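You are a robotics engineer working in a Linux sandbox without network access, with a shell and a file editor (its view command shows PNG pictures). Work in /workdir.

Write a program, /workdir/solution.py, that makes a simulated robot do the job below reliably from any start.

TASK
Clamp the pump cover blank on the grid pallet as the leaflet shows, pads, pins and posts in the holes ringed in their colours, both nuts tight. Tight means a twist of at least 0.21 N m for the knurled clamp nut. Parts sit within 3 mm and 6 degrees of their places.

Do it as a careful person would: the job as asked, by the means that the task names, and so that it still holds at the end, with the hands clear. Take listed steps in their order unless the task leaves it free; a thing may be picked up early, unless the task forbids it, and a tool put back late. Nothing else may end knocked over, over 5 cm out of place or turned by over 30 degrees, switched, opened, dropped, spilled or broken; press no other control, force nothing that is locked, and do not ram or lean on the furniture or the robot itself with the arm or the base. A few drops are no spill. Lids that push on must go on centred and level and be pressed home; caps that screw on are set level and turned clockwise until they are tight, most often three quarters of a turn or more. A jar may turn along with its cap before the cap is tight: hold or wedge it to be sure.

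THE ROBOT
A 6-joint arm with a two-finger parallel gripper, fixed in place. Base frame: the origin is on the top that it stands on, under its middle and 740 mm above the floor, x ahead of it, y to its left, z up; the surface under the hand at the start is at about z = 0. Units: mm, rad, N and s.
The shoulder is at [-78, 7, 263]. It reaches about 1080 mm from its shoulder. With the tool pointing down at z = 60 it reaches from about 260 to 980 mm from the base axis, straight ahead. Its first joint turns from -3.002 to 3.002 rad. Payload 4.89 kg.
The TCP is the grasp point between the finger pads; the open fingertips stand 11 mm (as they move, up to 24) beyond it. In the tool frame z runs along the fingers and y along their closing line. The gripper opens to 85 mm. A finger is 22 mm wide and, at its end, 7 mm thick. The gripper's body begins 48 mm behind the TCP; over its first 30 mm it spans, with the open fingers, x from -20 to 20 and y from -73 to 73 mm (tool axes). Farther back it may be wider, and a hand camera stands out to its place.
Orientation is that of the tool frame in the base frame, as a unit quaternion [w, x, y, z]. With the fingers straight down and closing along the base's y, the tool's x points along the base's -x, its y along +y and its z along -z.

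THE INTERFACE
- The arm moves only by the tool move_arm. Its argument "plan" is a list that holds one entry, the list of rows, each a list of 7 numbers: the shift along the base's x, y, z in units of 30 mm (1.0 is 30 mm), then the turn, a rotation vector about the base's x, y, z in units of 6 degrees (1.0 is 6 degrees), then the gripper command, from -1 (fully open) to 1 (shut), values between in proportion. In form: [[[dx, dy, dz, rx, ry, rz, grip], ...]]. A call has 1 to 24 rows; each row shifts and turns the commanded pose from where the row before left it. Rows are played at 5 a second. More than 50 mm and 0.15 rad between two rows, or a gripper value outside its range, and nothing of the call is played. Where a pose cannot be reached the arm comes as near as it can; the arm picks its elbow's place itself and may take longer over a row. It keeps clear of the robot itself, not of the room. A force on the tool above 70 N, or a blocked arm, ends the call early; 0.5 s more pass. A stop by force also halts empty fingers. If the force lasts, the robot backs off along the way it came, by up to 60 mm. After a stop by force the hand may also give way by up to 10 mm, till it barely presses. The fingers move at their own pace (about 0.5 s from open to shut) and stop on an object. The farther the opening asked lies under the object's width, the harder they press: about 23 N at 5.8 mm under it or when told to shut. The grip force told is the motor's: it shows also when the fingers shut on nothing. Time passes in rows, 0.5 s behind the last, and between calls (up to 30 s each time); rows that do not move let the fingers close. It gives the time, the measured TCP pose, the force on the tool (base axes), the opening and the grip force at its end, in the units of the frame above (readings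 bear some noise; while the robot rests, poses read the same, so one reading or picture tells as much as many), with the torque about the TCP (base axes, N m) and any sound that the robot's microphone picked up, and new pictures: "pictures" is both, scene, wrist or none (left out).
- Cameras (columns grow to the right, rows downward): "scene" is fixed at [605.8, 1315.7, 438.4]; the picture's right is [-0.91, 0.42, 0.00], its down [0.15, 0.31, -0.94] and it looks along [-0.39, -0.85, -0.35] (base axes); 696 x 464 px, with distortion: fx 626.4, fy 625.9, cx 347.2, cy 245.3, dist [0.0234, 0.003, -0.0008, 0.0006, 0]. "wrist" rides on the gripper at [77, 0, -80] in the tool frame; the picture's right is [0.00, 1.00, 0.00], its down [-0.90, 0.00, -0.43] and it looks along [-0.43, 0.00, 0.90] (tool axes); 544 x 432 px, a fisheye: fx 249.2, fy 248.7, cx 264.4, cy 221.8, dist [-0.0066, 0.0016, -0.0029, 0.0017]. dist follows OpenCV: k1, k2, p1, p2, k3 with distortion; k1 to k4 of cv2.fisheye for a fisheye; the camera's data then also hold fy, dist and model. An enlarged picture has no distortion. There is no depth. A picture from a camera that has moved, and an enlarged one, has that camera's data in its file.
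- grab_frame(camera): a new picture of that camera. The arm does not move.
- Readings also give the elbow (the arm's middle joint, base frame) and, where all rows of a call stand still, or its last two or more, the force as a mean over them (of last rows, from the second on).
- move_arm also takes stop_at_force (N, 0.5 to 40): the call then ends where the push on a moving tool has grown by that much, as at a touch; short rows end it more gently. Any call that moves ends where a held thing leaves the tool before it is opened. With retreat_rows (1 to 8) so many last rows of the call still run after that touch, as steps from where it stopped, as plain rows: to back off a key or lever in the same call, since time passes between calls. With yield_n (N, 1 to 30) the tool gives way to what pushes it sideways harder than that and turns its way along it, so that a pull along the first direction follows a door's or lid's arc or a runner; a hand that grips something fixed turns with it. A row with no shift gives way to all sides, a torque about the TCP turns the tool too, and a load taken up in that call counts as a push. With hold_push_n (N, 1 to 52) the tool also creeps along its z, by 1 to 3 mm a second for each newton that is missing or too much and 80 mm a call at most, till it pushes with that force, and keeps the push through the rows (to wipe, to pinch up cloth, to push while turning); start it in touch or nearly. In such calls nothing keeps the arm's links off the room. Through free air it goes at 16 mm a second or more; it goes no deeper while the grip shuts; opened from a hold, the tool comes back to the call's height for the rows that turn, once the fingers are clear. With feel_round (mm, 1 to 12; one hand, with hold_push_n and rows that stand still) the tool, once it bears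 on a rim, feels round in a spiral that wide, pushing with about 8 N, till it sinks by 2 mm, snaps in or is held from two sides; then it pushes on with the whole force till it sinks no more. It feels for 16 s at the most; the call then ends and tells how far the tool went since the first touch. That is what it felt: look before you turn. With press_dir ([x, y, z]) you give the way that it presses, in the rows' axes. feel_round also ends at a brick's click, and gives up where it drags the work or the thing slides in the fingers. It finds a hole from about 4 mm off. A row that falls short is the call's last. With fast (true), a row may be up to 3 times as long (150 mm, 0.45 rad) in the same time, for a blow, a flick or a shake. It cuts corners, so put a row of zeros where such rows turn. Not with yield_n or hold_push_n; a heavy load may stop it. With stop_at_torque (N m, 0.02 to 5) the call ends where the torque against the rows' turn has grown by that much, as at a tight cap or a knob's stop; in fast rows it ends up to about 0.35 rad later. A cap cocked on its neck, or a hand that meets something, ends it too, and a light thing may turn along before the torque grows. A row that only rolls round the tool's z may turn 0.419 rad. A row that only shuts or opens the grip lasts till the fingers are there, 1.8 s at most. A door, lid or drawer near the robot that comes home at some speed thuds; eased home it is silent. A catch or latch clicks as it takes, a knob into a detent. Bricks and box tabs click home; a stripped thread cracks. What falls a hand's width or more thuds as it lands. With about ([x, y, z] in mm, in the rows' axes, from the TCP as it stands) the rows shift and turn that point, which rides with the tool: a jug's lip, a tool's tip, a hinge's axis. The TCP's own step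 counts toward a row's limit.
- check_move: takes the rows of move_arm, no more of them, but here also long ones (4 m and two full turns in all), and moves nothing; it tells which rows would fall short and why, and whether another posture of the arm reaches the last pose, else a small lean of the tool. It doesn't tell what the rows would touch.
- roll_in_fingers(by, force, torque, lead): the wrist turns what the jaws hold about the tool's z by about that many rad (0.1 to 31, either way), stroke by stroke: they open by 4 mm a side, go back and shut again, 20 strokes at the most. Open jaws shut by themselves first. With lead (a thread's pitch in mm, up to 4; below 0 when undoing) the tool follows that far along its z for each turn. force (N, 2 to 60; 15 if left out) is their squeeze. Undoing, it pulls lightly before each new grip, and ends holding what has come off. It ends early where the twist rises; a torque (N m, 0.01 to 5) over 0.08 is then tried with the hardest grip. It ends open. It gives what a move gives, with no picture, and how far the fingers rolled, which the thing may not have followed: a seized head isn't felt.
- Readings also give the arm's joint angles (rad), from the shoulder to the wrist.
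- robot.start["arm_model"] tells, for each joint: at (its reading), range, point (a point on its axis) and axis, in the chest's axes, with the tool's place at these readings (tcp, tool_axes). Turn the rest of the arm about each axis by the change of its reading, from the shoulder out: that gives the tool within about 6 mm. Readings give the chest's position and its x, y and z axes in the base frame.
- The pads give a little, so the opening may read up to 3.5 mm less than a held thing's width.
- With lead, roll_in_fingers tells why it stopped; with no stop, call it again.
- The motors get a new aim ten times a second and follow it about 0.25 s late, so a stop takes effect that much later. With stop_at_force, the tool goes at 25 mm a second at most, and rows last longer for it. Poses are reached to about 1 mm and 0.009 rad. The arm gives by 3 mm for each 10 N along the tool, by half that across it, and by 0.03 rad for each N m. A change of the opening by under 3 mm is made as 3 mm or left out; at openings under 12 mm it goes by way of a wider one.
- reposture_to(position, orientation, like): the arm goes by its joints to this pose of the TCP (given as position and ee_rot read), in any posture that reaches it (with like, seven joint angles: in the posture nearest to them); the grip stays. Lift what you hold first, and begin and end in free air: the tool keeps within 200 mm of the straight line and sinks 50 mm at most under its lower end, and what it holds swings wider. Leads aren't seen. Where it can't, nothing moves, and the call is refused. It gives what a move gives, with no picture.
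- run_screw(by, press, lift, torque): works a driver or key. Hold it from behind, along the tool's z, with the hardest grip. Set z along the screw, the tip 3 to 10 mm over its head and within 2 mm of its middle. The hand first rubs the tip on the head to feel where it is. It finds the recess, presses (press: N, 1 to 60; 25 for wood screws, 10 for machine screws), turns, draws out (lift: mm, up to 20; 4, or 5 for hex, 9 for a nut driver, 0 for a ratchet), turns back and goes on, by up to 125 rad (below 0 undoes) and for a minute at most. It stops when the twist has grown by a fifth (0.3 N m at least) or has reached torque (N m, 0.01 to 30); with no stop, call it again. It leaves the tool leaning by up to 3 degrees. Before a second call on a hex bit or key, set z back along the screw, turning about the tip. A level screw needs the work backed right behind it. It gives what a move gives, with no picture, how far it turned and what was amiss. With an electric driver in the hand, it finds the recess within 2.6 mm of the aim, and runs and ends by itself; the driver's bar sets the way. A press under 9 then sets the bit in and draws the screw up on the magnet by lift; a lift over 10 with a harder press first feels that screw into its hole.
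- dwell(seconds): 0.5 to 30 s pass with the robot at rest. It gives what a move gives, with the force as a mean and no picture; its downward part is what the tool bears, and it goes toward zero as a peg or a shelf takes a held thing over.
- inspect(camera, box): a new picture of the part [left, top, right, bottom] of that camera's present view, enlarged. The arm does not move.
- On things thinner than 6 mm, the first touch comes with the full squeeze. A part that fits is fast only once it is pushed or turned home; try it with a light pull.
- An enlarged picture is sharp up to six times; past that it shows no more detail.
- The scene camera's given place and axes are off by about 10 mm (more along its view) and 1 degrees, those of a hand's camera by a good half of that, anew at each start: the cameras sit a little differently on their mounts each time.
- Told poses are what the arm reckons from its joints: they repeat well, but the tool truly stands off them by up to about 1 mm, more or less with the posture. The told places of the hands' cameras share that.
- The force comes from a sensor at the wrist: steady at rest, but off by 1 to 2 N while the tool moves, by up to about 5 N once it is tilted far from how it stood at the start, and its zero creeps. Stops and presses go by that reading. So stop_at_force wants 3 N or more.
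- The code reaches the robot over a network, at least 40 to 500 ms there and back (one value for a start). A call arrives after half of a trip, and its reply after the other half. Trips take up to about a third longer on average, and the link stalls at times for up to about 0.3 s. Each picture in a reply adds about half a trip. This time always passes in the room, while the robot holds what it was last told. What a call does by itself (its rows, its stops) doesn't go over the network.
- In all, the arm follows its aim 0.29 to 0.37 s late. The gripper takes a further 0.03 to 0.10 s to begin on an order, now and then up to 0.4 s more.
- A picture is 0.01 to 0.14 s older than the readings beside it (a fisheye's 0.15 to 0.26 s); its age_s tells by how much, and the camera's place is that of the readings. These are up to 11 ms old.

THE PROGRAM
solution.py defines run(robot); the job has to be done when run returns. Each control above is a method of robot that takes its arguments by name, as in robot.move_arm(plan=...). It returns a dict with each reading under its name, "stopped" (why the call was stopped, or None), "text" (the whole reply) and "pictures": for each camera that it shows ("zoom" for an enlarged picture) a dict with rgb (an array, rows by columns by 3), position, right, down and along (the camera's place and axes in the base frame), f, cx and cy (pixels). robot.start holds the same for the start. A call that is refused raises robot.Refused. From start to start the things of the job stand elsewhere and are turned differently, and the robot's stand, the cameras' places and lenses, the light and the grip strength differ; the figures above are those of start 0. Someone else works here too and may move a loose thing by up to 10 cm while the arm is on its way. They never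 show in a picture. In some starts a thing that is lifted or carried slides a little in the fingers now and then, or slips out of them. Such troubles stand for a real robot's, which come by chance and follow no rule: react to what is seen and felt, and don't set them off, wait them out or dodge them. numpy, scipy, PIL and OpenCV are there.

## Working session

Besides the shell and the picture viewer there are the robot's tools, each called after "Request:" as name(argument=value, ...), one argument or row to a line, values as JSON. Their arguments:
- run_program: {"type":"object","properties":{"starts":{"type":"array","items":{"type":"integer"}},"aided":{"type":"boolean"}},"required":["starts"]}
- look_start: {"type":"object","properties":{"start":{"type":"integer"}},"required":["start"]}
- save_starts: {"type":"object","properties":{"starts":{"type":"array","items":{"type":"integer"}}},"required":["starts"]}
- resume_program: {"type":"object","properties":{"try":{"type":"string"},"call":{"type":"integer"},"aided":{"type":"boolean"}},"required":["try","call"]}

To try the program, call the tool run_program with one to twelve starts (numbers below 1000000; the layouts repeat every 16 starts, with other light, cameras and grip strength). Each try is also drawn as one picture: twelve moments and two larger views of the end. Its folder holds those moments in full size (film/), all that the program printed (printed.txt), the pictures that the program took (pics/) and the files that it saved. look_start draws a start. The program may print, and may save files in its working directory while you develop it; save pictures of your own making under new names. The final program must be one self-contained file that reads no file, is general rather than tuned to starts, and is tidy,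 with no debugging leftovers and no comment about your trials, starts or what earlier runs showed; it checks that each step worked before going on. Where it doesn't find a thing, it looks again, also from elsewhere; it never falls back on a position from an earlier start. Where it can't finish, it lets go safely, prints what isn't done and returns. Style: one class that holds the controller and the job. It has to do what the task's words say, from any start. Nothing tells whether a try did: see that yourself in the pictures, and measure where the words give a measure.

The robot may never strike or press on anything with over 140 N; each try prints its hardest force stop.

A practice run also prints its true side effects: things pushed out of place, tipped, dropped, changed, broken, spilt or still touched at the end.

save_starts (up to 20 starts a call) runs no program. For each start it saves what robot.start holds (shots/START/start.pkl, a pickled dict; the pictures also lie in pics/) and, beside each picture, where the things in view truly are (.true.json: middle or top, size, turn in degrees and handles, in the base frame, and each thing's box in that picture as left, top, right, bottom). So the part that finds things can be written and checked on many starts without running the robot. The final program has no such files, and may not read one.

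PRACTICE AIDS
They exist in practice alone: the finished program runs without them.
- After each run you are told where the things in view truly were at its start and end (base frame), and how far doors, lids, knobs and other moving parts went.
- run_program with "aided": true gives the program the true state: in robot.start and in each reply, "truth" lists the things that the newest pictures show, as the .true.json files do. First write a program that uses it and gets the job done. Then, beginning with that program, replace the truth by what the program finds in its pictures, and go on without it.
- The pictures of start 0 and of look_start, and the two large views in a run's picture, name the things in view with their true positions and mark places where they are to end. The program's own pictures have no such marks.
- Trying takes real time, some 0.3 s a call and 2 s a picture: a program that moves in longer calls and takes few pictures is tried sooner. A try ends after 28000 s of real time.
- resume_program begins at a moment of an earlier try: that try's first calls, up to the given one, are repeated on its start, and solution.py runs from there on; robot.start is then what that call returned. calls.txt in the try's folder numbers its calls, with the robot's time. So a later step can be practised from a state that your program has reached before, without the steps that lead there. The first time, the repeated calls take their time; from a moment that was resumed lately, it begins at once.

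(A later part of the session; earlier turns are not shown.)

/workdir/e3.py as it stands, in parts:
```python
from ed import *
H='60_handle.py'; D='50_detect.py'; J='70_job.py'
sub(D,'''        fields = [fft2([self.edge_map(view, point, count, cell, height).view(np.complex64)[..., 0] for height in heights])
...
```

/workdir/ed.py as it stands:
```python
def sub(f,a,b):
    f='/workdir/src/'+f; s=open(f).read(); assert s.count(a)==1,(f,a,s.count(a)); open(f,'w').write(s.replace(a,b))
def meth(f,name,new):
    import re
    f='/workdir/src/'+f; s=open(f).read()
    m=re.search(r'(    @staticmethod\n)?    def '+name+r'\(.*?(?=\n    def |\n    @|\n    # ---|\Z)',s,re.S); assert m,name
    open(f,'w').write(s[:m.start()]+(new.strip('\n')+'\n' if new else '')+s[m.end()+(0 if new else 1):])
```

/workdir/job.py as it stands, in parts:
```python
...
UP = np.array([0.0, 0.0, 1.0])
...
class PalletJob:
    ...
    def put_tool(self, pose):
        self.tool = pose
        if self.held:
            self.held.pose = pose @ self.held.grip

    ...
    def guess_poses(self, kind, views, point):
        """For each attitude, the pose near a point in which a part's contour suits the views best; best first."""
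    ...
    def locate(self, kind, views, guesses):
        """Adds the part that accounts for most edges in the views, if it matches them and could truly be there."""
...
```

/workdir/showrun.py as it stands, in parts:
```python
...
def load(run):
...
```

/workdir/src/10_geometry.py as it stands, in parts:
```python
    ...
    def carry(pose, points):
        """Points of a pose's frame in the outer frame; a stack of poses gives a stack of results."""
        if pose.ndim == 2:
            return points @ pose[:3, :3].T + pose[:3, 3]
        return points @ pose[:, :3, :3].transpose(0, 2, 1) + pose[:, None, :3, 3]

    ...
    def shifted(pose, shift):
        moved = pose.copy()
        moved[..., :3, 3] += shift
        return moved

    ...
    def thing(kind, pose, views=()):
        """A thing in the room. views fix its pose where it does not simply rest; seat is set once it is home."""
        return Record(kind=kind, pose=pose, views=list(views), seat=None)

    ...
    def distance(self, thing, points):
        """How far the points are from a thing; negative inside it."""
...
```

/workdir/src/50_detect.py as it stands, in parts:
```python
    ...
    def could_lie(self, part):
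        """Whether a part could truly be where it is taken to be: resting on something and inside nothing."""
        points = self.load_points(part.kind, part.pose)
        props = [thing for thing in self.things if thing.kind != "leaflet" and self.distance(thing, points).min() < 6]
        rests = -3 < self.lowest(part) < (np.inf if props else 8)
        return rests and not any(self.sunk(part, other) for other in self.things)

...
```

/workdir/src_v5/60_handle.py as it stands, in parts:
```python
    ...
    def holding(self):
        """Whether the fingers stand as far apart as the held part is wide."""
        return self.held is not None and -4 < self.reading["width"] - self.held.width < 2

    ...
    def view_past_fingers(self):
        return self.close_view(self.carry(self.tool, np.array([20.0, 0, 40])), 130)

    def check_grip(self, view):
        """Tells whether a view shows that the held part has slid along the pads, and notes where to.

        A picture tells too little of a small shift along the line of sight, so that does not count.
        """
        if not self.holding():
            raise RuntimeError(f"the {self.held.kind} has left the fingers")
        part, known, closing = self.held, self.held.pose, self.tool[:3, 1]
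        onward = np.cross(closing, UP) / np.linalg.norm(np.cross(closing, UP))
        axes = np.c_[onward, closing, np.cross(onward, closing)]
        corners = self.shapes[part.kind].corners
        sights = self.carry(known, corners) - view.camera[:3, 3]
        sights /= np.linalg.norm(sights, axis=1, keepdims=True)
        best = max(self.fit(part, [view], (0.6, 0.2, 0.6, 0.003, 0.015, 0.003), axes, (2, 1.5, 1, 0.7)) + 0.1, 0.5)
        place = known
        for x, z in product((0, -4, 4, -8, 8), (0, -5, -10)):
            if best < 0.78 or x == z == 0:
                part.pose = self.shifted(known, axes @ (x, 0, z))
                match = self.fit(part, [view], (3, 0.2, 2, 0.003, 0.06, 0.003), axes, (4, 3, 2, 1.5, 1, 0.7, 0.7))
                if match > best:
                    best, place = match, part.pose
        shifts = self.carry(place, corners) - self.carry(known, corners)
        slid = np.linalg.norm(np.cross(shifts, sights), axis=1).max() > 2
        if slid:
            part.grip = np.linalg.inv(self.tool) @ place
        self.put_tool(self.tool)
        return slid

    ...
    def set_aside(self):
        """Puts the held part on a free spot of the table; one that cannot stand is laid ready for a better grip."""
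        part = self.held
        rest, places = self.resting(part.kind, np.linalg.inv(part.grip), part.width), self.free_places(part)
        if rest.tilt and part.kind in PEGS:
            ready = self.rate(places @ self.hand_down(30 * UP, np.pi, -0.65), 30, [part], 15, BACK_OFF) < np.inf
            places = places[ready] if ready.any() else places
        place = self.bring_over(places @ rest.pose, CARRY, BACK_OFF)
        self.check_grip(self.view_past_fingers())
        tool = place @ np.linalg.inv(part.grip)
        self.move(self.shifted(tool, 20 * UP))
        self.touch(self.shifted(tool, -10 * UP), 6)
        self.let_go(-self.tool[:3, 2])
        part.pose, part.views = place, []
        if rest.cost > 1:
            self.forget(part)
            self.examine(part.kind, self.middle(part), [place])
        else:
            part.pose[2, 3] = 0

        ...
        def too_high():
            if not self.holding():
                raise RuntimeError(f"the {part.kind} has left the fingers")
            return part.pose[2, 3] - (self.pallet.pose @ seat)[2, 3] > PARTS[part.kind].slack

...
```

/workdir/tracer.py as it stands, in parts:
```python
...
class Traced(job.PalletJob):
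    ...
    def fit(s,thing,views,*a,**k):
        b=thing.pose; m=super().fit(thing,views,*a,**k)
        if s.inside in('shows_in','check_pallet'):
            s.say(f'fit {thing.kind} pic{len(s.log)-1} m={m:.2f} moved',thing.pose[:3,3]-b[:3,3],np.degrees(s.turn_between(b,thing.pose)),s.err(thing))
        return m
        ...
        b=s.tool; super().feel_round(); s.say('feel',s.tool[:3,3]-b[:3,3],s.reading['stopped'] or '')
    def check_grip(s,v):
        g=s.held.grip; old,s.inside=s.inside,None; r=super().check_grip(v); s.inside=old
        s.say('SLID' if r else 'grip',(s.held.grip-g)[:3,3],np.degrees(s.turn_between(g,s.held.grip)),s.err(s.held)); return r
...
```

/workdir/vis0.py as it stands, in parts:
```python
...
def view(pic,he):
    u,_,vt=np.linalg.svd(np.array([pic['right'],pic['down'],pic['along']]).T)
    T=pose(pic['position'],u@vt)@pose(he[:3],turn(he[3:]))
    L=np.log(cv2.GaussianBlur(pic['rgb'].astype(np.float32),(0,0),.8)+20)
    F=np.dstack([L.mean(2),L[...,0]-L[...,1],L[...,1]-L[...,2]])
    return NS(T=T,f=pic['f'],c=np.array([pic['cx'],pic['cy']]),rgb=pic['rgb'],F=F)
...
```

```bash
cd /workdir && cat >> t_cg3.py <<'EOF'
print()
def pick(r,lx,lz,margin,bias,early=0.78):
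    best,ch=r['m0']+margin,None
    for h in r['h']:
        if best<early or h['x']==h['z']==0:
            s=h['m']-lx*abs(h['d'][0])-lz*abs(h['d'][2])
            if s>best and h['m']>0.5: best,ch=s,h
    return (ch['err']-bias*np.array([.65,0,-.76])*(r['lean']<25),True) if ch and ch['perp']>2 else (r['e0'],False)
for lx,lz,margin,bias in (0,0,.1,0),(0,0,.1,1.5),(.01,0,.1,1.5),(.01,0,.05,1.5),(.015,0,.05,1.5),(.02,0,.05,1.5),(.01,.005,.05,1.5),(.01,0,.07,1.5),(.01,0,.07,0):
    line=f'{lx} {lz} {margin} {bias}: '
    for name,sel in ('still',lambda r:not r['true'].any() and np.linalg.norm(r['e0'])<2.8),('real',lambda r:not r['true'].any() and np.linalg.norm(r['e0'])>=2.8),('down',lambda r:r['true'].any() and r['true'][0]==0),('side',lambda r:r['true'][0]!=0):
        E=[pick(r,lx,lz,margin,bias) for r in R if sel(r)]; ex=np.array([abs(e[0][0]) for e in E])
        line+=f"{name} slid{sum(e[1] for e in E)} x>2.5:{(ex>2.5).sum()} x>4:{(ex>4).sum()} rms{np.sqrt((ex**2).mean()):.2f} | "
    print(line)
for r in R:
    if not r['true'].any() and np.linalg.norm(r['e0'])>=2.8: print(r['run'],r['i'],r['kind'],r['e0'],pick(r,.01,0,.07,1.5),'m0 %.2f max %.2f'%(r['m0'],max(h['m'] for h in r['h'])))
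EOF
python3 t_cg3.py | tail -28
```

```text
0 0 0.1 0: still slid7 x>2.5:1 x>4:1 rms0.85 | real slid10 x>2.5:6 x>4:3 rms3.85 | down slid56 x>2.5:1 x>4:0 rms1.30 | side slid66 x>2.5:16 x>4:1 rms2.02 | 
0 0 0.1 1.5: still slid7 x>2.5:1 x>4:1 rms0.81 | real slid10 x>2.5:6 x>4:3 rms3.84 | down slid56 x>2.5:0 x>4:0 rms0.88 | side slid66 x>2.5:8 x>4:0 rms1.54 | 
0.01 0 0.1 1.5: still slid7 x>2.5:0 x>4:0 rms0.76 | real slid10 x>2.5:6 x>4:3 rms3.83 | down slid56 x>2.5:0 x>4:0 rms0.85 | side slid67 x>2.5:8 x>4:0 rms1.54 | 
0.01 0 0.05 1.5: still slid9 x>2.5:1 x>4:1 rms0.81 | real slid10 x>2.5:6 x>4:3 rms3.83 | down slid56 x>2.5:0 x>4:0 rms0.85 | side slid67 x>2.5:8 x>4:0 rms1.54 | 
0.015 0 0.05 1.5: still slid7 x>2.5:1 x>4:1 rms0.81 | real slid10 x>2.5:6 x>4:3 rms3.83 | down slid56 x>2.5:0 x>4:0 rms0.84 | side slid67 x>2.5:8 x>4:1 rms1.58 | 
0.02 0 0.05 1.5: still slid5 x>2.5:0 x>4:0 rms0.76 | real slid10 x>2.5:6 x>4:3 rms3.83 | down slid56 x>2.5:0 x>4:0 rms0.85 | side slid67 x>2.5:8 x>4:1 rms1.58 | 
0.01 0.005 0.05 1.5: still slid7 x>2.5:1 x>4:1 rms0.81 | real slid10 x>2.5:6 x>4:3 rms3.83 | down slid56 x>2.5:0 x>4:0 rms0.87 | side slid67 x>2.5:7 x>4:1 rms1.54 | 
0.01 0 0.07 1.5: still slid8 x>2.5:1 x>4:1 rms0.81 | real slid10 x>2.5:6 x>4:3 rms3.83 | down slid56 x>2.5:0 x>4:0 rms0.85 | side slid67 x>2.5:8 x>4:0 rms1.54 | 
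0.01 0 0.07 0: still slid8 x>2.5:1 x>4:1 rms0.85 | real slid10 x>2.5:6 x>4:3 rms3.85 | down slid56 x>2.5:1 x>4:0 rms1.30 | side slid67 x>2.5:17 x>4:2 rms1.97 | 
025_start23 134 arm [-0.1  0.7  3.1] (array([-0.1,  0.7,  3.1]), False) m0 0.57 max 0.82
025_start28 98 arm [3.2 0.  1. ] (array([ 0.9, -0.3, -2.2]), True) m0 0.76 max 0.92
025_start28 109 arm [11.7  1.1  0.5] (array([1.9, 0.9, 0.6]), True) m0 0.19 max 0.50
025_start29 83 arm [3.8 0.4 0.4] (array([-0.8,  0.6, -1.6]), True) m0 0.44 max 0.79
030_start1012 59 arm [ 3.2  0.  -0.2] (array([-0.3,  0. , -1.4]), True) m0 0.40 max 0.82
030_start1016 72 nut [ 0.3  0.6 -3.1] (array([1.4, 0.7, 0.4]), True) m0 0.37 max 0.84
032_start32 79 pad [12.3 -0.1  3.1] (array([12.3, -0.1,  3.1]), False) m0 0.43 max 0.49
032_start35 79 post [ 4.7 -0.7 14.7] (array([-1.5, -0.7,  4.9]), True) m0 0.21 max 0.52
032_start36 109 arm [ 6.1 -0.7 -0.2] (array([-0.4, -0.8, -1.5]), True) m0 0.38 max 0.78
032_start43 59 pin [ 2.7 -1.   0.8] (array([ 2.7, -1. ,  0.8]), False) m0 0.57 max 0.63
032_start45 118 arm [3.7 0.2 0.9] (array([-0. ,  0.2, -0.2]), True) m0 0.46 max 0.75
032_start45 143 nut [-2.8 -1.   3.5] (array([-2.8, -1. ,  3.5]), False) m0 0.44 max 0.75
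032_start47 32 pad [ 0.6 -1.2 11.6] (array([-0. , -1.1,  1. ]), True) m0 0.42 max 0.63
032_start47 110 arm [-1.1  0.8  2.7] (array([-1.1,  0.8,  2.7]), False) m0 0.73 max 0.87
032_start47 118 washer [-3.4  0.2 -0.2] (array([-3.4,  0.2, -0.2]), False) m0 0.68 max 0.75
041_start2003 51 arm [ 6.1 -0.7 -9. ] (array([ 6.1, -0.7, -9. ]), False) m0 0.35 max 0.43
041_start2003 52 arm [ 6.2 -1.  -9.4] (array([ 6.2, -1. , -9.4]), False) m0 0.35 max 0.42
041_start2012 54 arm [ 7.9 -0.2  1.1] (array([ 0.4, -0.3, -0.1]), True) m0 0.33 max 0.82
```

```bash
cd /workdir && python3 - <<'EOF'
from ed import *
meth('60_handle.py','check_grip','''    def check_grip(self, view, strict=False):
        """Tells whether a view shows that the held part has slid along the pads, and notes where to.

        A picture tells too little of a small shift along the line of sight, so that does not count.
        With strict, the part must clearly show between the fingers.
        """
        if not self.holding():
            raise RuntimeError(f"the {self.held.kind} has left the fingers")
        part, known, closing = self.held, self.held.pose, self.tool[:3, 1]
        onward = np.cross(closing, UP) / np.linalg.norm(np.cross(closing, UP))
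        axes = np.c_[onward, closing, np.cross(onward, closing)]
        corners, middle = self.shapes[part.kind].corners, self.middle(part)
        sights = self.carry(known, corners) - view.camera[:3, 3]
        sights /= np.linalg.norm(sights, axis=1, keepdims=True)
        best = self.fit(part, [view], (0.6, 0.2, 0.6, 0.003, 0.015, 0.003), axes, (2, 1.5, 1, 0.7)) + 0.1
        place = known
        for x, z in product((0, -4, 4, -8, 8), (0, -5, -10)):
            if best < 0.78 or x == z == 0:
                part.pose = self.shifted(known, axes @ (x, 0, z))
                match = self.fit(part, [view], (3, 0.2, 2, 0.003, 0.06, 0.003), axes, (4, 3, 2, 1.5, 1, 0.7, 0.7))
                merit = match - 0.01 * abs((self.middle(part) - middle) @ onward)
                if match > 0.5 and merit > best:
                    best, place = merit, part.pose
        shifts = self.carry(place, corners) - self.carry(known, corners)
        slid = np.linalg.norm(np.cross(shifts, sights), axis=1).max() > 2
        if slid:  # rounded edges make a part seem a little farther off than it is
            part.grip = np.linalg.inv(self.tool) @ self.shifted(place, -1.5 * sights.mean(0))
        self.put_tool(self.tool)
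        if strict and place is known and best < 0.6:
            raise RuntimeError(f"the {part.kind} has been pushed askew in the fingers")
        return slid
''')
sub('60_handle.py','''                self.check_grip(self.view_past_fingers())
            if not too_high():''','''                self.check_grip(self.view_past_fingers(), strict=True)
            if not too_high():''')
sub('50_detect.py','''        props = [thing for thing in self.things if thing.kind != "leaflet" and self.distance(thing, points).min() < 6]
''','''        props = [thing for thing in self.things
                 if thing.kind not in ("stand", "leaflet") and self.distance(thing, points).min() < 6]
''')
EOF
./build.sh; sed -i 's/def check_grip(s,v):/def check_grip(s,v,**k):/; s/r=super().check_grip(v); s.inside=old/r=super().check_grip(v,**k); s.inside=old/' tracer.py; python3 t_v.py 041_start2002:17,22,23,24,25,26,75:nut,arm,washer,blank
```

```text
1737 job.py
```

View /workdir/t.png

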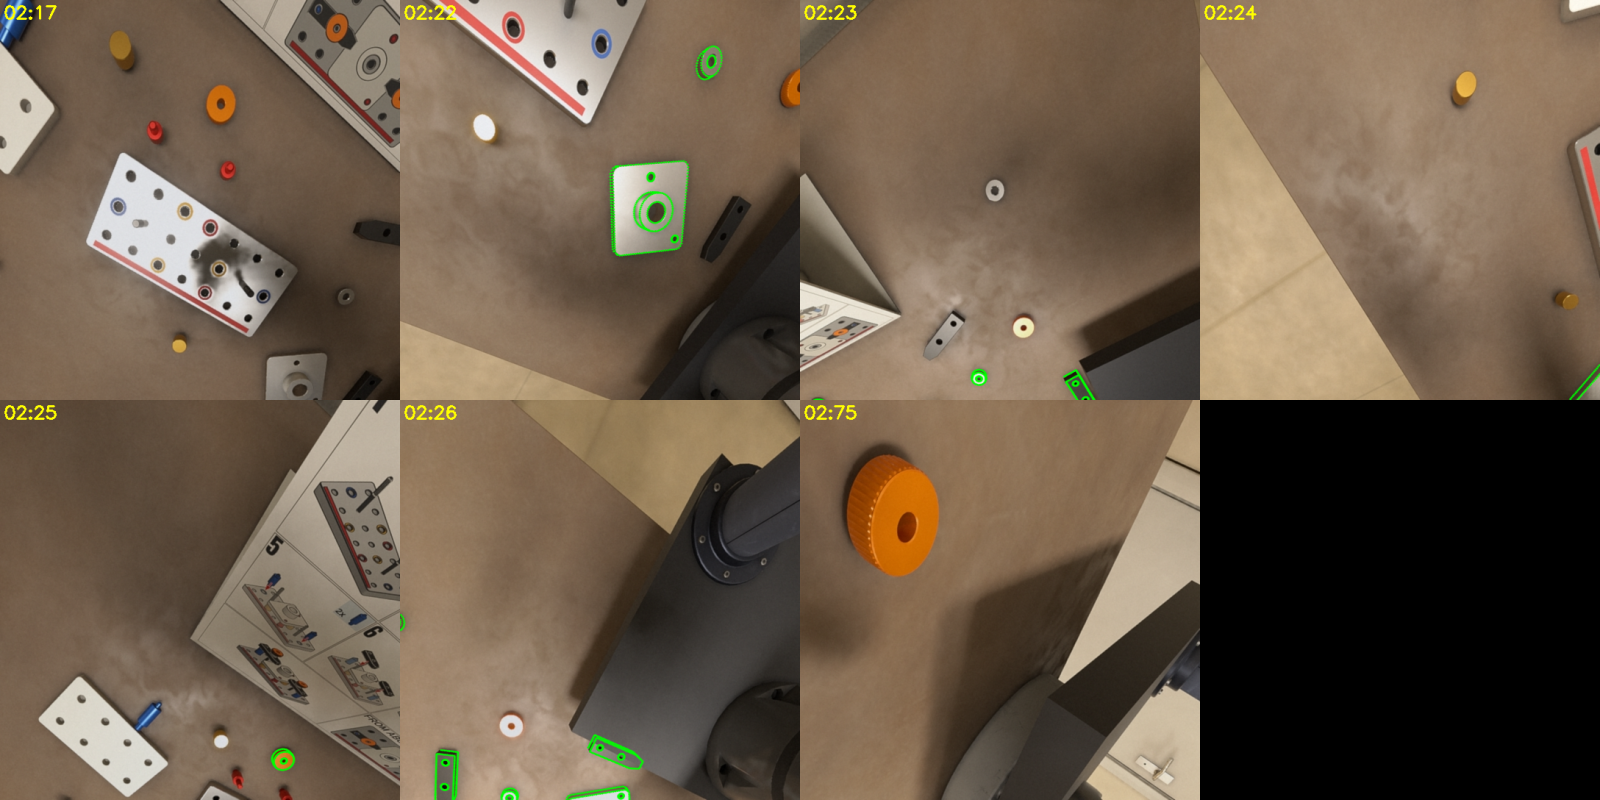

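```bash
cd /workdir && cat > t_ph.py <<'EOF'
from showrun import *
j,at,log=load('041_start2002')
vs=[at(i) for i in (27,28,29)]
n=len(j.things); p=np.array([-73.,-231,25])
for p in (np.array([-73.,-231,25]),np.array([-90.,-250,25]),np.array([-60.,-260,25])):
    j.locate('nut',vs,j.guess_poses('nut',vs,p)[:40]); print([(t.kind,j.middle(t).round()) for t in j.things[n:]])
EOF
python3 t_ph.py; time python3 t_cg.py | tail -42
```

```text
[]
[]
[]
17 024_start29 91 arm m0.46 SLID [2.3 0.7 1.1] [-0.7  1.  -1.3] tilt 1 0 4
18 024_start29 93 arm m0.52 SLID [0.3 0.4 2.3] [ 1.3  0.7 -0.7] tilt 3 0 0
42 025_start23 134 arm m0.57      [-0.1  0.7  3.1] [-0.1  0.7  3.1] tilt 2 0 0
44 025_start23 163 nut m0.60 SLID [ 1.1  0.3 -0. ] [ 0.5  0.4 -1.2] tilt 0 0 4
48 025_start28 98 arm m0.76 SLID [3.2 0.  1. ] [ 0.  -0.3 -1. ] tilt 43 43 43
50 025_start28 109 arm m0.19 SLID [11.7  1.1  0.5] [2.4 0.9 2. ] tilt 1 0 1
51 025_start28 111 arm m0.42 SLID [ 2.2 -0.2  1.3] [ 0.7 -0.4  0.2] tilt 0 0 0
55 025_start29 83 arm m0.44 SLID [3.8 0.4 0.4] [-0.7  0.7 -0.2] tilt 0 0 0
56 025_start29 97 arm m0.77      [-7.5 -0.1 -1. ] [-7.5 -0.1 -1. ] tilt 136 43 43
60 028_start19 39 washer m0.60      [ 1.1 -0.8 -1. ] [ 1.1 -0.8 -1. ] tilt 0 0 0
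65 030_start1012 59 arm m0.40 SLID [ 3.2  0.  -0.2] [-0.1  0.1  0.1] tilt 0 0 2
74 030_start1016 72 nut m0.37 SLID [ 0.3  0.6 -3.1] [1.6 0.8 0.5] tilt 0 0 0
89 032_start32 79 pad m0.43      [12.3 -0.1  3.1] [12.3 -0.1  3.1] tilt 90 90 90
103 032_start35 79 post m0.21 SLID [ 4.7 -0.7 14.7] [-1.5 -0.7  4.9] tilt 12 0 7
110 032_start36 109 arm m0.38 SLID [ 6.1 -0.7 -0.2] [-0.2 -0.7 -0.1] tilt 1 0 1
119 032_start43 59 pin m0.57      [ 2.7 -1.   0.8] [ 2.7 -1.   0.8] tilt 92 90 90
126 032_start45 118 arm m0.46 SLID [3.7 0.2 0.9] [0.1 0.1 1.3] tilt 0 0 0
129 032_start45 143 nut m0.44      [-2.8 -1.   3.5] [-2.8 -1.   3.5] tilt 90 90 90
131 032_start47 32 pad m0.42 SLID [ 0.6 -1.2 11.6] [ 0.1 -1.1  1.1] tilt 3 0 1
136 032_start47 110 arm m0.73      [-1.1  0.8  2.7] [-1.1  0.8  2.7] tilt 3 0 0
137 032_start47 118 washer m0.68      [-3.4  0.2 -0.2] [-3.4  0.2 -0.2] tilt 1 0 0
189 041_start2002 71 washer m0.58      [0.7 1.  0.4] [0.7 1.  0.4] tilt 0 0 0
196 041_start2003 35 pin m0.55 SLID [-0.1 -0.1  2.1] [ 0.5 -0.  -1.5] tilt 1 0 2
202 041_start2003 51 arm m0.35      [ 6.1 -0.7 -9. ] [ 6.1 -0.7 -9. ] tilt 12 1 1
203 041_start2003 52 arm m0.35      [ 6.2 -1.  -9.4] [ 6.2 -1.  -9.4] tilt 11 0 0
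204 041_start2003 53 arm m0.32      [ 13.5  -0.4 -17.4] [ 13.5  -0.4 -17.4] tilt 39 7 7
205 041_start2003 54 arm m0.33      [ 11.4  -1.  -18.9] [ 11.4  -1.  -18.9] tilt 33 0 0
217 041_start2004 40 blank m0.60      [-0.4 -0.   0.5] [-0.4 -0.   0.5] tilt 0 0 0
221 041_start2004 52 arm m0.51 SLID [ 1.6 -1.5  0.3] [-0.9 -1.2 -2. ] tilt 0 0 2
226 041_start2004 66 nut m0.58 SLID [-1.6 -0.5 -1. ] [ 0.9 -0.3 -1.9] tilt 2 0 1
277 041_start2010 37 blank m0.56      [ 0.9 -0.3 -1.6] [ 0.9 -0.3 -1.6] tilt 0 0 0
295 041_start2012 54 arm m0.33 SLID [ 7.9 -0.2  1.1] [ 0.9 -0.3  1.3] tilt 0 0 1
pad 52 [0.42, 0.44, 0.68, 0.78]
pin 34 [0.55, 0.56, 0.67, 0.76]
blank 15 [0.56, 0.57, 0.61, 0.7]
post 39 [0.21, 0.56, 0.69, 0.76]
arm 103 [0.19, 0.33, 0.46, 0.76]
washer 36 [0.58, 0.59, 0.63, 0.71]
nut 38 [0.37, 0.42, 0.64, 0.8]
real	1m50.782s
user	1m49.946s
sys	0m0.630s
```

```bash
cd /workdir && python3 - <<'EOF'
from ed import *
sub('60_handle.py','# rounded edges make a part seem a little farther off than it is','# a fit tends to put the part a little too far from the eye')
EOF
./build.sh && cp job.py solution.py && cp job.py job_v6.py && rm -rf src_v6 && cp -r src src_v6 && awk 'length>120' job.py | wc -l; grep -nE 'open\(|pickle|truth|import ' solution.py; python3 -m pyflakes solution.py 2>&1 | head
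```

```text
1737 job.py
0
6:from itertools import product
7:from types import SimpleNamespace as Record
9:import cv2
10:import numpy as np
11:from scipy.fft import fft2, ifft2
12:from scipy.ndimage import gaussian_filter1d
13:from scipy.optimize import least_squares
14:from scipy.spatial.transform import Rotation
python3.13: No module named pyflakes
```

Request:
run_program(
  starts=[3008,3009,3010,3011,3023,3013,3016,3019,3022,3020,3021,3018],
)

```text
start 3008: the program ran to its end; ended at 1046 s after 410 calls; force stops 0; side effects: none; picture: runs/042_start3008/film.png
truly, at the start (base frame, mm): rest pad middle [331.0, 452.0, 16.0], turned 111.0 degrees; rest pad middle [87.0, 407.0, 16.0], turned 93.0 degrees; rest pad middle [-9.0, 408.0, 16.0], turned -173.0 degrees; locating pin middle [356.0, 253.0, 24.0], turned -84.0 degrees; locating pin middle [265.0, 330.0, 24.0], turned 139.0 degrees; heel post middle [85.0, 491.0, 26.0], turned 0.0 degrees; heel post middle [287.0, 395.0, 26.0], turned 129.0 degrees; pump cover blank middle [278.0, 673.0, 17.0], turned 93.0 degrees; clamp arm middle [206.0, 821.0, 8.0], turned 170.0 degrees; thick washer middle [105.0, 641.0, 5.0], turned 89.0 degrees; clamp arm middle [-69.0, 734.0, 8.0], turned 157.0 degrees; thick washer middle [148.0, 741.0, 5.0], turned 32.0 degrees; knurled clamp nut middle [48.0, 732.0, 7.0], turned -123.0 degrees; knurled clamp nut middle [50.0, 572.0, 7.0], turned 159.0 degrees; pallet leaflet middle [-155.0, 469.0, 133.0], turned 94.0 degrees; grid pallet middle [178.0, 450.0, 42.0], turned 90.0 degrees
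truly, at the end (base frame, mm): rest pad middle [209.0, 414.0, 22.0], turned 92.0 degrees; rest pad middle [139.0, 415.0, 22.0], turned 142.0 degrees; locating pin middle [210.0, 484.0, 30.0], turned 21.0 degrees; heel post middle [174.0, 345.0, 32.0], turned -75.0 degrees; heel post middle [175.0, 554.0, 32.0], turned 129.0 degrees; pump cover blank middle [174.0, 450.0, 55.0], turned 89.0 degrees; clamp arm middle [174.0, 374.0, 58.0], turned -89.0 degrees; thick washer middle [174.0, 379.0, 71.0], turned 74.0 degrees; clamp arm middle [175.0, 526.0, 58.0], turned 90.0 degrees; thick washer middle [174.0, 519.0, 71.0], turned 16.0 degrees; knurled clamp nut middle [175.0, 520.0, 83.0], turned 142.0 degrees; knurled clamp nut middle [174.0, 380.0, 83.0], turned -42.0 degrees; grid pallet middle [177.0, 450.0, 42.0], turned 90.0 degrees; pallet leaflet middle [-155.0, 469.0, 133.0], turned 94.0 degrees; pin holder middle [150.0, 190.0, 9.0], turned 90.0 degrees
Cannot look at [ 15. 210.]: no free way leads there.
The blank is clamped and both nuts are tight.

start 3009: the program ran to its end; ended at 1086 s after 411 calls; force stops 0; side effects: none; picture: runs/042_start3009/film.png
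truly, at the start (base frame, mm): rest pad middle [517.0, -271.0, 16.0], turned -83.0 degrees; rest pad middle [569.0, -23.0, 16.0], turned -171.0 degrees; rest pad middle [719.0, -331.0, 16.0], turned 64.0 degrees; locating pin middle [652.0, -276.0, 24.0], turned 10.0 degrees; locating pin middle [610.0, -282.0, 24.0], turned 120.0 degrees; heel post middle [612.0, -72.0, 26.0], turned -6.0 degrees; heel post middle [479.0, -20.0, 26.0], turned 4.0 degrees; pump cover blank middle [197.0, -204.0, 17.0], turned -177.0 degrees; clamp arm middle [139.0, -421.0, 8.0], turned 179.0 degrees; thick washer middle [252.0, -338.0, 5.0], turned -65.0 degrees; clamp arm middle [74.0, -269.0, 8.0], turned 2.0 degrees; thick washer middle [274.0, -280.0, 5.0], turned -162.0 degrees; knurled clamp nut middle [441.0, -323.0, 7.0], turned -91.0 degrees; knurled clamp nut middle [347.0, -25.0, 7.0], turned 178.0 degrees; pallet leaflet middle [481.0, -496.0, 133.0], turned 177.0 degrees
truly, at the end (base frame, mm): rest pad middle [485.0, -209.0, 22.0], turned -84.0 degrees; rest pad middle [415.0, -174.0, 22.0], turned 13.0 degrees; rest pad middle [485.0, -139.0, 22.0], turned 79.0 degrees; locating pin middle [415.0, -139.0, 30.0], turned -150.0 degrees; heel post middle [555.0, -174.0, 32.0], turned -6.0 degrees; heel post middle [345.0, -174.0, 32.0], turned -10.0 degrees; pump cover blank middle [450.0, -174.0, 55.0], turned 180.0 degrees; clamp arm middle [526.0, -174.0, 58.0], turned 0.0 degrees; thick washer middle [380.0, -174.0, 71.0], turned -32.0 degrees; clamp arm middle [374.0, -174.0, 58.0], turned -180.0 degrees; thick washer middle [519.0, -174.0, 71.0], turned -117.0 degrees; knurled clamp nut middle [520.0, -174.0, 83.0], turned 115.0 degrees; knurled clamp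 nut middle [380.0, -174.0, 83.0], turned 21.0 degrees; grid pallet middle [450.0, -171.0, 42.0], turned -180.0 degrees; pallet leaflet middle [481.0, -496.0, 133.0], turned 177.0 degrees; pin holder middle [710.0, -200.0, 9.0], turned 180.0 degrees
Setback with the pad: the fingers did not get the pad.
The blank is clamped and both nuts are tight.

start 3010: the program ran to its end; ended at 1266 s after 439 calls; force stops 0; side effects: none; picture: runs/042_start3010/film.png
truly, at the start (base frame, mm): rest pad middle [460.0, -61.0, 16.0], turned -27.0 degrees; rest pad middle [725.0, -31.0, 16.0], turned 10.0 degrees; rest pad middle [654.0, -299.0, 16.0], turned -55.0 degrees; locating pin middle [514.0, -268.0, 24.0], turned 97.0 degrees; locating pin middle [598.0, -258.0, 24.0], turned -98.0 degrees; heel post middle [757.0, -273.0, 9.0], turned -13.0 degrees; heel post middle [806.0, -72.0, 26.0], turned 84.0 degrees; pump cover blank middle [270.0, -90.0, 17.0], turned -145.0 degrees; clamp arm middle [304.0, -316.0, 8.0], turned -159.0 degrees; thick washer middle [147.0, -437.0, 5.0], turned -24.0 degrees; clamp arm middle [166.0, -122.0, 8.0], turned -85.0 degrees; thick washer middle [294.0, -231.0, 5.0], turned -166.0 degrees; knurled clamp nut middle [552.0, -316.0, 7.0], turned -69.0 degrees; knurled clamp nut middle [195.0, -271.0, 7.0], turned 156.0 degrees; grid pallet middle [500.0, -172.0, 42.0], turned 180.0 degrees; pin holder middle [793.0, -210.0, 9.0], turned 162.0 degrees
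truly, at the end (base frame, mm): rest pad middle [535.0, -139.0, 22.0], turned -27.0 degrees; rest pad middle [465.0, -174.0, 22.0], turned -95.0 degrees; locating pin middle [465.0, -139.0, 30.0], turned -38.0 degrees; heel post middle [394.0, -173.0, 32.0], turned 147.0 degrees; heel post middle [605.0, -174.0, 32.0], turned 83.0 degrees; pump cover blank middle [501.0, -175.0, 55.0], turned 180.0 degrees; clamp arm middle [576.0, -174.0, 58.0], turned 0.0 degrees; thick washer middle [430.0, -173.0, 71.0], turned 20.0 degrees; clamp arm middle [424.0, -173.0, 58.0], turned 180.0 degrees; thick washer middle [569.0, -174.0, 71.0], turned -136.0 degrees; knurled clamp nut middle [570.0, -174.0, 83.0], turned 147.0 degrees; knurled clamp nut middle [430.0, -173.0, 83.0], turned 23.0 degrees; grid pallet middle [500.0, -171.0, 42.0], turned 180.0 degrees; pallet leaflet middle [543.0, -476.0, 133.0], turned 178.0 degrees
The blank is clamped and both nuts are tight.

start 3011: the program ran to its end; ended at 962 s after 366 calls; force stops 0; side effects: none; picture: runs/042_start3011/film.png
truly, at the start (base frame, mm): rest pad middle [720.0, -79.0, 16.0], turned 41.0 degrees; rest pad middle [608.0, -340.0, 16.0], turned 40.0 degrees; rest pad middle [766.0, -128.0, 16.0], turned 3.0 degrees; locating pin middle [562.0, -320.0, 24.0], turned 89.0 degrees; locating pin middle [828.0, -148.0, 24.0], turned -34.0 degrees; heel post middle [907.0, -245.0, 26.0], turned -44.0 degrees; heel post middle [658.0, -354.0, 26.0], turned -173.0 degrees; pump cover blank middle [235.0, -236.0, 17.0], turned -155.0 degrees; clamp arm middle [168.0, -485.0, 8.0], turned -129.0 degrees; thick washer middle [522.0, -359.0, 5.0], turned -141.0 degrees; clamp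 arm middle [108.0, -244.0, 8.0], turned -54.0 degrees; thick washer middle [431.0, -126.0, 5.0], turned 103.0 degrees; knurled clamp nut middle [329.0, -255.0, 7.0], turned -98.0 degrees; knurled clamp nut middle [377.0, -91.0, 7.0], turned -16.0 degrees
truly, at the end (base frame, mm): rest pad middle [465.0, -224.0, 22.0], turned -50.0 degrees; rest pad middle [535.0, -190.0, 22.0], turned 55.0 degrees; locating pin middle [465.0, -189.0, 30.0], turned -4.0 degrees; heel post middle [395.0, -224.0, 32.0], turned -75.0 degrees; heel post middle [605.0, -225.0, 32.0], turned -173.0 degrees; pump cover blank middle [500.0, -224.0, 55.0], turned -180.0 degrees; clamp arm middle [576.0, -225.0, 58.0], turned 0.0 degrees; thick washer middle [429.0, -224.0, 71.0], turned -141.0 degrees; clamp arm middle [424.0, -224.0, 58.0], turned 180.0 degrees; thick washer middle [569.0, -225.0, 71.0], turned 103.0 degrees; knurled clamp nut middle [430.0, -224.0, 83.0], turned 159.0 degrees; knurled clamp nut middle [570.0, -225.0, 83.0], turned 172.0 degrees; grid pallet middle [500.0, -221.0, 42.0], turned 180.0 degrees; pallet leaflet middle [502.0, -529.0, 133.0], turned -173.0 degrees; pin holder middle [760.0, -250.0, 9.0], turned 180.0 degrees
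The blank is clamped and both nuts are tight.

start 3023: the program ran to its end; ended at 1348 s after 543 calls; force stops 0; side effects: none; picture: runs/042_start3023/film.png
truly, at the start (base frame, mm): rest pad middle [569.0, 208.0, 16.0], turned -85.0 degrees; rest pad middle [503.0, 173.0, 16.0], turned 29.0 degrees; rest pad middle [358.0, 447.0, 16.0], turned -99.0 degrees; locating pin middle [484.0, 506.0, 24.0], turned 126.0 degrees; locating pin middle [438.0, 439.0, 24.0], turned 177.0 degrees; heel post middle [548.0, 605.0, 26.0], turned 131.0 degrees; heel post middle [411.0, 367.0, 26.0], turned -63.0 degrees; pump cover blank middle [194.0, 115.0, 17.0], turned -129.0 degrees; clamp arm middle [373.0, 25.0, 8.0], turned 89.0 degrees; thick washer middle [634.0, 243.0, 5.0], turned 81.0 degrees; clamp arm middle [282.0, -32.0, 8.0], turned 116.0 degrees; thick washer middle [442.0, 80.0, 5.0], turned 10.0 degrees; knurled clamp nut middle [264.0, -196.0, 7.0], turned -60.0 degrees; knurled clamp nut middle [257.0, 237.0, 7.0], turned 131.0 degrees; pallet leaflet middle [612.0, -7.0, 133.0], turned -128.0 degrees
truly, at the end (base frame, mm): rest pad middle [381.0, 205.0, 22.0], turned 173.0 degrees; rest pad middle [406.0, 280.0, 22.0], turned -83.0 degrees; locating pin middle [357.0, 231.0, 30.0], turned 157.0 degrees; heel post middle [332.0, 156.0, 32.0], turned 116.0 degrees; heel post middle [480.0, 304.0, 32.0], turned -78.0 degrees; pump cover blank middle [406.0, 231.0, 55.0], turned -135.0 degrees; clamp arm middle [460.0, 283.0, 58.0], turned 45.0 degrees; thick washer middle [456.0, 280.0, 71.0], turned 91.0 degrees; clamp arm middle [353.0, 176.0, 58.0], turned -135.0 degrees; thick washer middle [357.0, 180.0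, 71.0], turned 29.0 degrees; knurled clamp nut middle [357.0, 181.0, 83.0], turned -133.0 degrees; knurled clamp nut middle [456.0, 280.0, 83.0], turned -37.0 degrees; grid pallet middle [404.0, 232.0, 42.0], turned -135.0 degrees; pallet leaflet middle [612.0, -7.0, 133.0], turned -128.0 degrees; pin holder middle [608.0, 396.0, 9.0], turned -135.0 degrees
Setback with the pad: the fingers did not get the pad.
Setback with the pad: the pad lies otherwise than it seemed.
Setback with the arm: a move ended early: stopped in row 8: the held thing left the tool; the commanded pose is now the measured one.
Setback with the washer: the washer does not show in its seat.
Setback with the washer: the washer does not show in its seat.
Setback with the washer: a move ended early: stopped in row 5: the held thing left the tool; the commanded pose is now the measured one.
The blank is clamped and both nuts are tight.

start 3013: the program ran to its end; ended at 1069 s after 369 calls; force stops 0; side effects: none; picture: runs/042_start3013/film.png
truly, at the start (base frame, mm): rest pad middle [294.0, -391.0, 16.0], turned 110.0 degrees; rest pad middle [353.0, -392.0, 16.0], turned -106.0 degrees; rest pad middle [298.0, -251.0, 16.0], turned -55.0 degrees; locating pin middle [316.0, -175.0, 24.0], turned -83.0 degrees; locating pin middle [58.0, -480.0, 24.0], turned -102.0 degrees; heel post middle [37.0, -524.0, 26.0], turned -121.0 degrees; heel post middle [301.0, -136.0, 26.0], turned -159.0 degrees; pump cover blank middle [176.0, -710.0, 17.0], turned -111.0 degrees; clamp arm middle [88.0, -808.0, 8.0], turned 4.0 degrees; thick washer middle [164.0, -893.0, 5.0], turned -166.0 degrees; clamp arm middle [328.0, -778.0, 8.0], turned 73.0 degrees; thick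 washer middle [292.0, -515.0, 5.0], turned -102.0 degrees; knurled clamp nut middle [343.0, -590.0, 7.0], turned 27.0 degrees; knurled clamp nut middle [383.0, -839.0, 7.0], turned 0.0 degrees; pallet leaflet middle [501.0, -456.0, 133.0], turned -87.0 degrees; grid pallet middle [172.0, -500.0, 42.0], turned -90.0 degrees
truly, at the end (base frame, mm): rest pad middle [176.0, -535.0, 22.0], turned -10.0 degrees; locating pin middle [140.0, -535.0, 30.0], turned -147.0 degrees; heel post middle [176.0, -605.0, 32.0], turned 165.0 degrees; heel post middle [176.0, -395.0, 32.0], turned -113.0 degrees; pump cover blank middle [175.0, -499.0, 55.0], turned -90.0 degrees; clamp arm middle [176.0, -575.0, 58.0], turned -90.0 degrees; thick washer middle [176.0, -569.0, 71.0], turned -166.0 degrees; clamp arm middle [175.0, -424.0, 58.0], turned 90.0 degrees; thick washer middle [176.0, -429.0, 71.0], turned -117.0 degrees; knurled clamp nut middle [176.0, -430.0, 83.0], turned -157.0 degrees; knurled clamp nut middle [176.0, -570.0, 83.0], turned -101.0 degrees; grid pallet middle [173.0, -500.0, 42.0], turned -90.0 degrees; pallet leaflet middle [501.0, -456.0, 133.0], turned -87.0 degrees; pin holder middle [200.0, -240.0, 9.0], turned -90.0 degrees
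Setback with the arm: the fingers did not get the arm.
The blank is clamped and both nuts are tight.

start 3016: the simulator could not run this start; take another

start 3019: the program ran to its end; ended at 1033 s after 398 calls; force stops 0; side effects: none; picture: runs/042_start3019/film.png
truly, at the start (base frame, mm): rest pad middle [886.0, -241.0, 16.0], turned -86.0 degrees; rest pad middle [578.0, 13.0, 16.0], turned 143.0 degrees; rest pad middle [729.0, -397.0, 16.0], turned -179.0 degrees; locating pin middle [781.0, -333.0, 24.0], turned 139.0 degrees; locating pin middle [636.0, -265.0, 24.0], turned -86.0 degrees; heel post middle [691.0, -37.0, 26.0], turned -142.0 degrees; heel post middle [286.0, -226.0, 26.0], turned 175.0 degrees; pump cover blank middle [232.0, -124.0, 17.0], turned -139.0 degrees; clamp arm middle [212.0, -280.0, 8.0], turned 88.0 degrees; thick washer middle [589.0, -292.0, 5.0], turned -131.0 degrees; clamp arm middle [81.0, -263.0, 8.0], turned -87.0 degrees; thick washer middle [449.0, -281.0, 5.0], turned 26.0 degrees; knurled clamp nut middle [198.0, -422.0, 7.0], turned 15.0 degrees; knurled clamp nut middle [133.0, -269.0, 7.0], turned -79.0 degrees; pallet leaflet middle [473.0, -479.0, 133.0], turned 178.0 degrees; grid pallet middle [500.0, -172.0, 42.0], turned 180.0 degrees
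truly, at the end (base frame, mm): rest pad middle [465.0, -174.0, 22.0], turned -101.0 degrees; rest pad middle [535.0, -209.0, 22.0], turned 113.0 degrees; rest pad middle [535.0, -139.0, 22.0], turned -179.0 degrees; locating pin middle [465.0, -139.0, 30.0], turned 64.0 degrees; heel post middle [395.0, -175.0, 32.0], turned -157.0 degrees; heel post middle [605.0, -175.0, 32.0], turned -80.0 degrees; pump cover blank middle [500.0, -174.0, 55.0], turned -180.0 degrees; clamp arm middle [576.0, -175.0, 58.0], turned 0.0 degrees; thick washer middle [431.0, -175.0, 71.0], turned -130.0 degrees; clamp arm middle [424.0, -175.0, 58.0], turned 180.0 degrees; thick washer middle [570.0, -175.0, 71.0], turned 42.0 degrees; knurled clamp nut middle [570.0, -175.0, 83.0], turned -49.0 degrees; knurled clamp nut middle [430.0, -175.0, 83.0], turned -67.0 degrees; grid pallet middle [500.0, -172.0, 42.0], turned 180.0 degrees; pallet leaflet middle [473.0, -479.0, 133.0], turned 178.0 degrees; pin holder middle [760.0, -200.0, 9.0], turned 180.0 degrees
The blank is clamped and both nuts are tight.

start 3022: the program ran to its end; ended at 1236 s after 452 calls; force stops 0; side effects: none; picture: runs/042_start3022/film.png
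truly, at the start (base frame, mm): rest pad middle [465.0, -72.0, 16.0], turned 62.0 degrees; rest pad middle [477.0, -132.0, 16.0], turned -11.0 degrees; rest pad middle [832.0, -176.0, 16.0], turned -38.0 degrees; locating pin middle [752.0, -105.0, 24.0], turned -151.0 degrees; locating pin middle [568.0, -397.0, 24.0], turned 163.0 degrees; heel post middle [594.0, -303.0, 26.0], turned 162.0 degrees; heel post middle [602.0, -123.0, 26.0], turned 126.0 degrees; pump cover blank middle [219.0, -192.0, 17.0], turned 178.0 degrees; clamp arm middle [236.0, -298.0, 8.0], turned -89.0 degrees; thick washer middle [389.0, -356.0, 5.0], turned -104.0 degrees; clamp arm middle [7.0, -280.0, 8.0], turned 137.0 degrees; thick washer middle [537.0, -344.0, 5.0], turned 68.0 degrees; knurled clamp nut middle [130.0, -346.0, 7.0], turned 11.0 degrees; knurled clamp nut middle [224.0, -422.0, 7.0], turned 4.0 degrees; pallet leaflet middle [485.0, -544.0, 133.0], turned 178.0 degrees; grid pallet middle [450.0, -222.0, 42.0], turned 180.0 degrees
truly, at the end (base frame, mm): rest pad middle [415.0, -224.0, 22.0], turned 59.0 degrees; rest pad middle [485.0, -189.0, 22.0], turned 4.0 degrees; rest pad middle [485.0, -260.0, 22.0], turned -69.0 degrees; locating pin middle [415.0, -189.0, 30.0], turned -138.0 degrees; heel post middle [555.0, -225.0, 32.0], turned 161.0 degrees; heel post middle [345.0, -224.0, 32.0], turned 110.0 degrees; pump cover blank middle [450.0, -224.0, 55.0], turned 180.0 degrees; clamp arm middle [525.0, -224.0, 58.0], turned 0.0 degrees; thick washer middle [380.0, -224.0, 71.0], turned -89.0 degrees; clamp arm middle [374.0, -225.0, 58.0], turned 179.0 degrees; thick washer middle [520.0, -224.0, 71.0], turned 69.0 degrees; knurled clamp nut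 middle [380.0, -224.0, 83.0], turned -45.0 degrees; knurled clamp nut middle [520.0, -225.0, 83.0], turned -117.0 degrees; grid pallet middle [450.0, -221.0, 42.0], turned 180.0 degrees; pallet leaflet middle [485.0, -544.0, 133.0], turned 178.0 degrees; pin holder middle [710.0, -250.0, 9.0], turned 180.0 degrees
Setback with the pad: a move ended early: stopped in row 6: the held thing left the tool; the commanded pose is now the measured one.
The blank is clamped and both nuts are tight.

start 3020: the program ran to its end; ended at 1161 s after 409 calls; force stops 0; side effects: none; picture: runs/042_start3020/film.png
truly, at the start (base frame, mm): rest pad middle [486.0, -101.0, 16.0], turned -134.0 degrees; rest pad middle [532.0, -309.0, 16.0], turned 58.0 degrees; rest pad middle [710.0, -367.0, 16.0], turned 18.0 degrees; locating pin middle [568.0, -380.0, 24.0], turned -115.0 degrees; locating pin middle [613.0, -118.0, 24.0], turned 163.0 degrees; heel post middle [549.0, -228.0, 13.0], turned -42.0 degrees; heel post middle [665.0, -384.0, 26.0], turned 13.0 degrees; pump cover blank middle [195.0, -220.0, 17.0], turned -169.0 degrees; clamp arm middle [101.0, -401.0, 8.0], turned 178.0 degrees; thick washer middle [321.0, -354.0, 5.0], turned 134.0 degrees; clamp arm middle [75.0, -239.0, 8.0], turned 167.0 degrees; thick washer middle [470.0, -354.0, 5.0], turned -118.0 degrees; knurled clamp nut middle [228.0, -380.0, 7.0], turned 169.0 degrees; knurled clamp nut middle [390.0, -324.0, 7.0], turned 147.0 degrees; grid pallet middle [400.0, -222.0, 42.0], turned 180.0 degrees; pin holder middle [660.0, -250.0, 9.0], turned 180.0 degrees
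truly, at the end (base frame, mm): rest pad middle [435.0, -189.0, 22.0], turned -104.0 degrees; rest pad middle [365.0, -224.0, 22.0], turned -57.0 degrees; locating pin middle [365.0, -189.0, 30.0], turned -166.0 degrees; heel post middle [295.0, -224.0, 32.0], turned -119.0 degrees; heel post middle [505.0, -224.0, 32.0], turned 29.0 degrees; pump cover blank middle [400.0, -224.0, 55.0], turned -180.0 degrees; clamp arm middle [476.0, -225.0, 58.0], turned 0.0 degrees; thick washer middle [469.0, -224.0, 71.0], turned 165.0 degrees; clamp arm middle [324.0, -224.0, 58.0], turned -180.0 degrees; thick washer middle [330.0, -224.0, 71.0], turned -118.0 degrees; knurled clamp nut middle [330.0, -224.0, 83.0], turned 26.0 degrees; knurled clamp nut middle [470.0, -224.0, 83.0], turned 5.0 degrees; grid pallet middle [400.0, -221.0, 42.0], turned 180.0 degrees; pallet leaflet middle [375.0, -520.0, 133.0], turned 180.0 degrees; pin holder middle [660.0, -250.0, 9.0], turned 180.0 degrees
Setback with the nut: the fingers did not get the nut.
The blank is clamped and both nuts are tight.

start 3021: the program ran to its end; ended at 1211 s after 414 calls; force stops 0; side effects: none; picture: runs/042_start3021/film.png
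truly, at the start (base frame, mm): rest pad middle [584.0, -69.0, 16.0], turned 12.0 degrees; rest pad middle [832.0, -269.0, 16.0], turned 61.0 degrees; rest pad middle [661.0, -352.0, 16.0], turned 147.0 degrees; locating pin middle [454.0, -126.0, 24.0], turned 132.0 degrees; locating pin middle [403.0, -387.0, 24.0], turned -69.0 degrees; heel post middle [576.0, -359.0, 26.0], turned 113.0 degrees; heel post middle [754.0, -334.0, 26.0], turned -29.0 degrees; pump cover blank middle [196.0, -178.0, 17.0], turned -147.0 degrees; clamp arm middle [83.0, -263.0, 8.0], turned -124.0 degrees; thick washer middle [373.0, -338.0, 5.0], turned 7.0 degrees; clamp arm middle [-52.0, -277.0, 8.0], turned -177.0 degrees; thick washer middle [220.0, -427.0, 5.0], turned 177.0 degrees; knurled clamp nut middle [492.0, -390.0, 7.0], turned -31.0 degrees; knurled clamp nut middle [203.0, -293.0, 7.0], turned -21.0 degrees
truly, at the end (base frame, mm): rest pad middle [435.0, -189.0, 22.0], turned -19.0 degrees; rest pad middle [365.0, -224.0, 22.0], turned 131.0 degrees; locating pin middle [365.0, -189.0, 30.0], turned -168.0 degrees; heel post middle [505.0, -224.0, 32.0], turned 143.0 degrees; heel post middle [295.0, -224.0, 32.0], turned -28.0 degrees; pump cover blank middle [399.0, -223.0, 55.0], turned -180.0 degrees; clamp arm middle [324.0, -223.0, 58.0], turned -180.0 degrees; thick washer middle [470.0, -224.0, 71.0], turned 16.0 degrees; clamp arm middle [475.0, -224.0, 58.0], turned 0.0 degrees; thick washer middle [330.0, -223.0, 71.0], turned -152.0 degrees; knurled clamp nut middle [470.0, -224.0, 83.0], turned -178.0 degrees; knurled clamp nut middle [330.0, -224.0, 83.0], turned -94.0 degrees; grid pallet middle [400.0, -221.0, 42.0], turned 180.0 degrees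; pallet leaflet middle [467.0, -528.0, 133.0], turned -179.0 degrees; pin holder middle [660.0, -250.0, 9.0], turned 180.0 degrees
The blank is clamped and both nuts are tight.

start 3018: the program ran to its end; ended at 1053 s after 357 calls; force stops 0; side effects: none; picture: runs/042_start3018/film.png
truly, at the start (base frame, mm): rest pad middle [856.0, -55.0, 16.0], turned 108.0 degrees; rest pad middle [553.0, -305.0, 16.0], turned -97.0 degrees; rest pad middle [594.0, -331.0, 16.0], turned -20.0 degrees; locating pin middle [610.0, -274.0, 24.0], turned 93.0 degrees; locating pin middle [635.0, -310.0, 24.0], turned -105.0 degrees; heel post middle [771.0, -13.0, 26.0], turned 133.0 degrees; heel post middle [542.0, -259.0, 26.0], turned 113.0 degrees; pump cover blank middle [279.0, -96.0, 17.0], turned 167.0 degrees; clamp arm middle [168.0, -70.0, 8.0], turned -98.0 degrees; thick washer middle [424.0, -290.0, 5.0], turned -68.0 degrees; clamp arm middle [201.0, -427.0, 8.0], turned -131.0 degrees; thick washer middle [483.0, -62.0, 5.0], turned 92.0 degrees; knurled clamp nut middle [478.0, -286.0, 7.0], turned 133.0 degrees; knurled clamp nut middle [265.0, -232.0, 7.0], turned 171.0 degrees; grid pallet middle [500.0, -172.0, 42.0], turned 180.0 degrees
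truly, at the end (base frame, mm): rest pad middle [465.0, -174.0, 22.0], turned 17.0 degrees; rest pad middle [535.0, -140.0, 22.0], turned 25.0 degrees; locating pin middle [465.0, -139.0, 30.0], turned -45.0 degrees; heel post middle [395.0, -174.0, 32.0], turned 118.0 degrees; heel post middle [605.0, -175.0, 32.0], turned 128.0 degrees; pump cover blank middle [501.0, -174.0, 55.0], turned -180.0 degrees; clamp arm middle [424.0, -174.0, 58.0], turned 180.0 degrees; thick washer middle [570.0, -174.0, 71.0], turned -60.0 degrees; clamp arm middle [576.0, -175.0, 58.0], turned 0.0 degrees; thick washer middle [430.0, -174.0, 71.0], turned 76.0 degrees; knurled clamp nut middle [570.0, -175.0, 83.0], turned -2.0 degrees; knurled clamp nut middle [430.0, -174.0, 83.0], turned 29.0 degrees; grid pallet middle [500.0, -171.0, 42.0], turned 180.0 degrees; pallet leaflet middle [467.0, -465.0, 133.0], turned 180.0 degrees; pin holder middle [760.0, -200.0, 9.0], turned 180.0 degrees
The blank is clamped and both nuts are tight.
```

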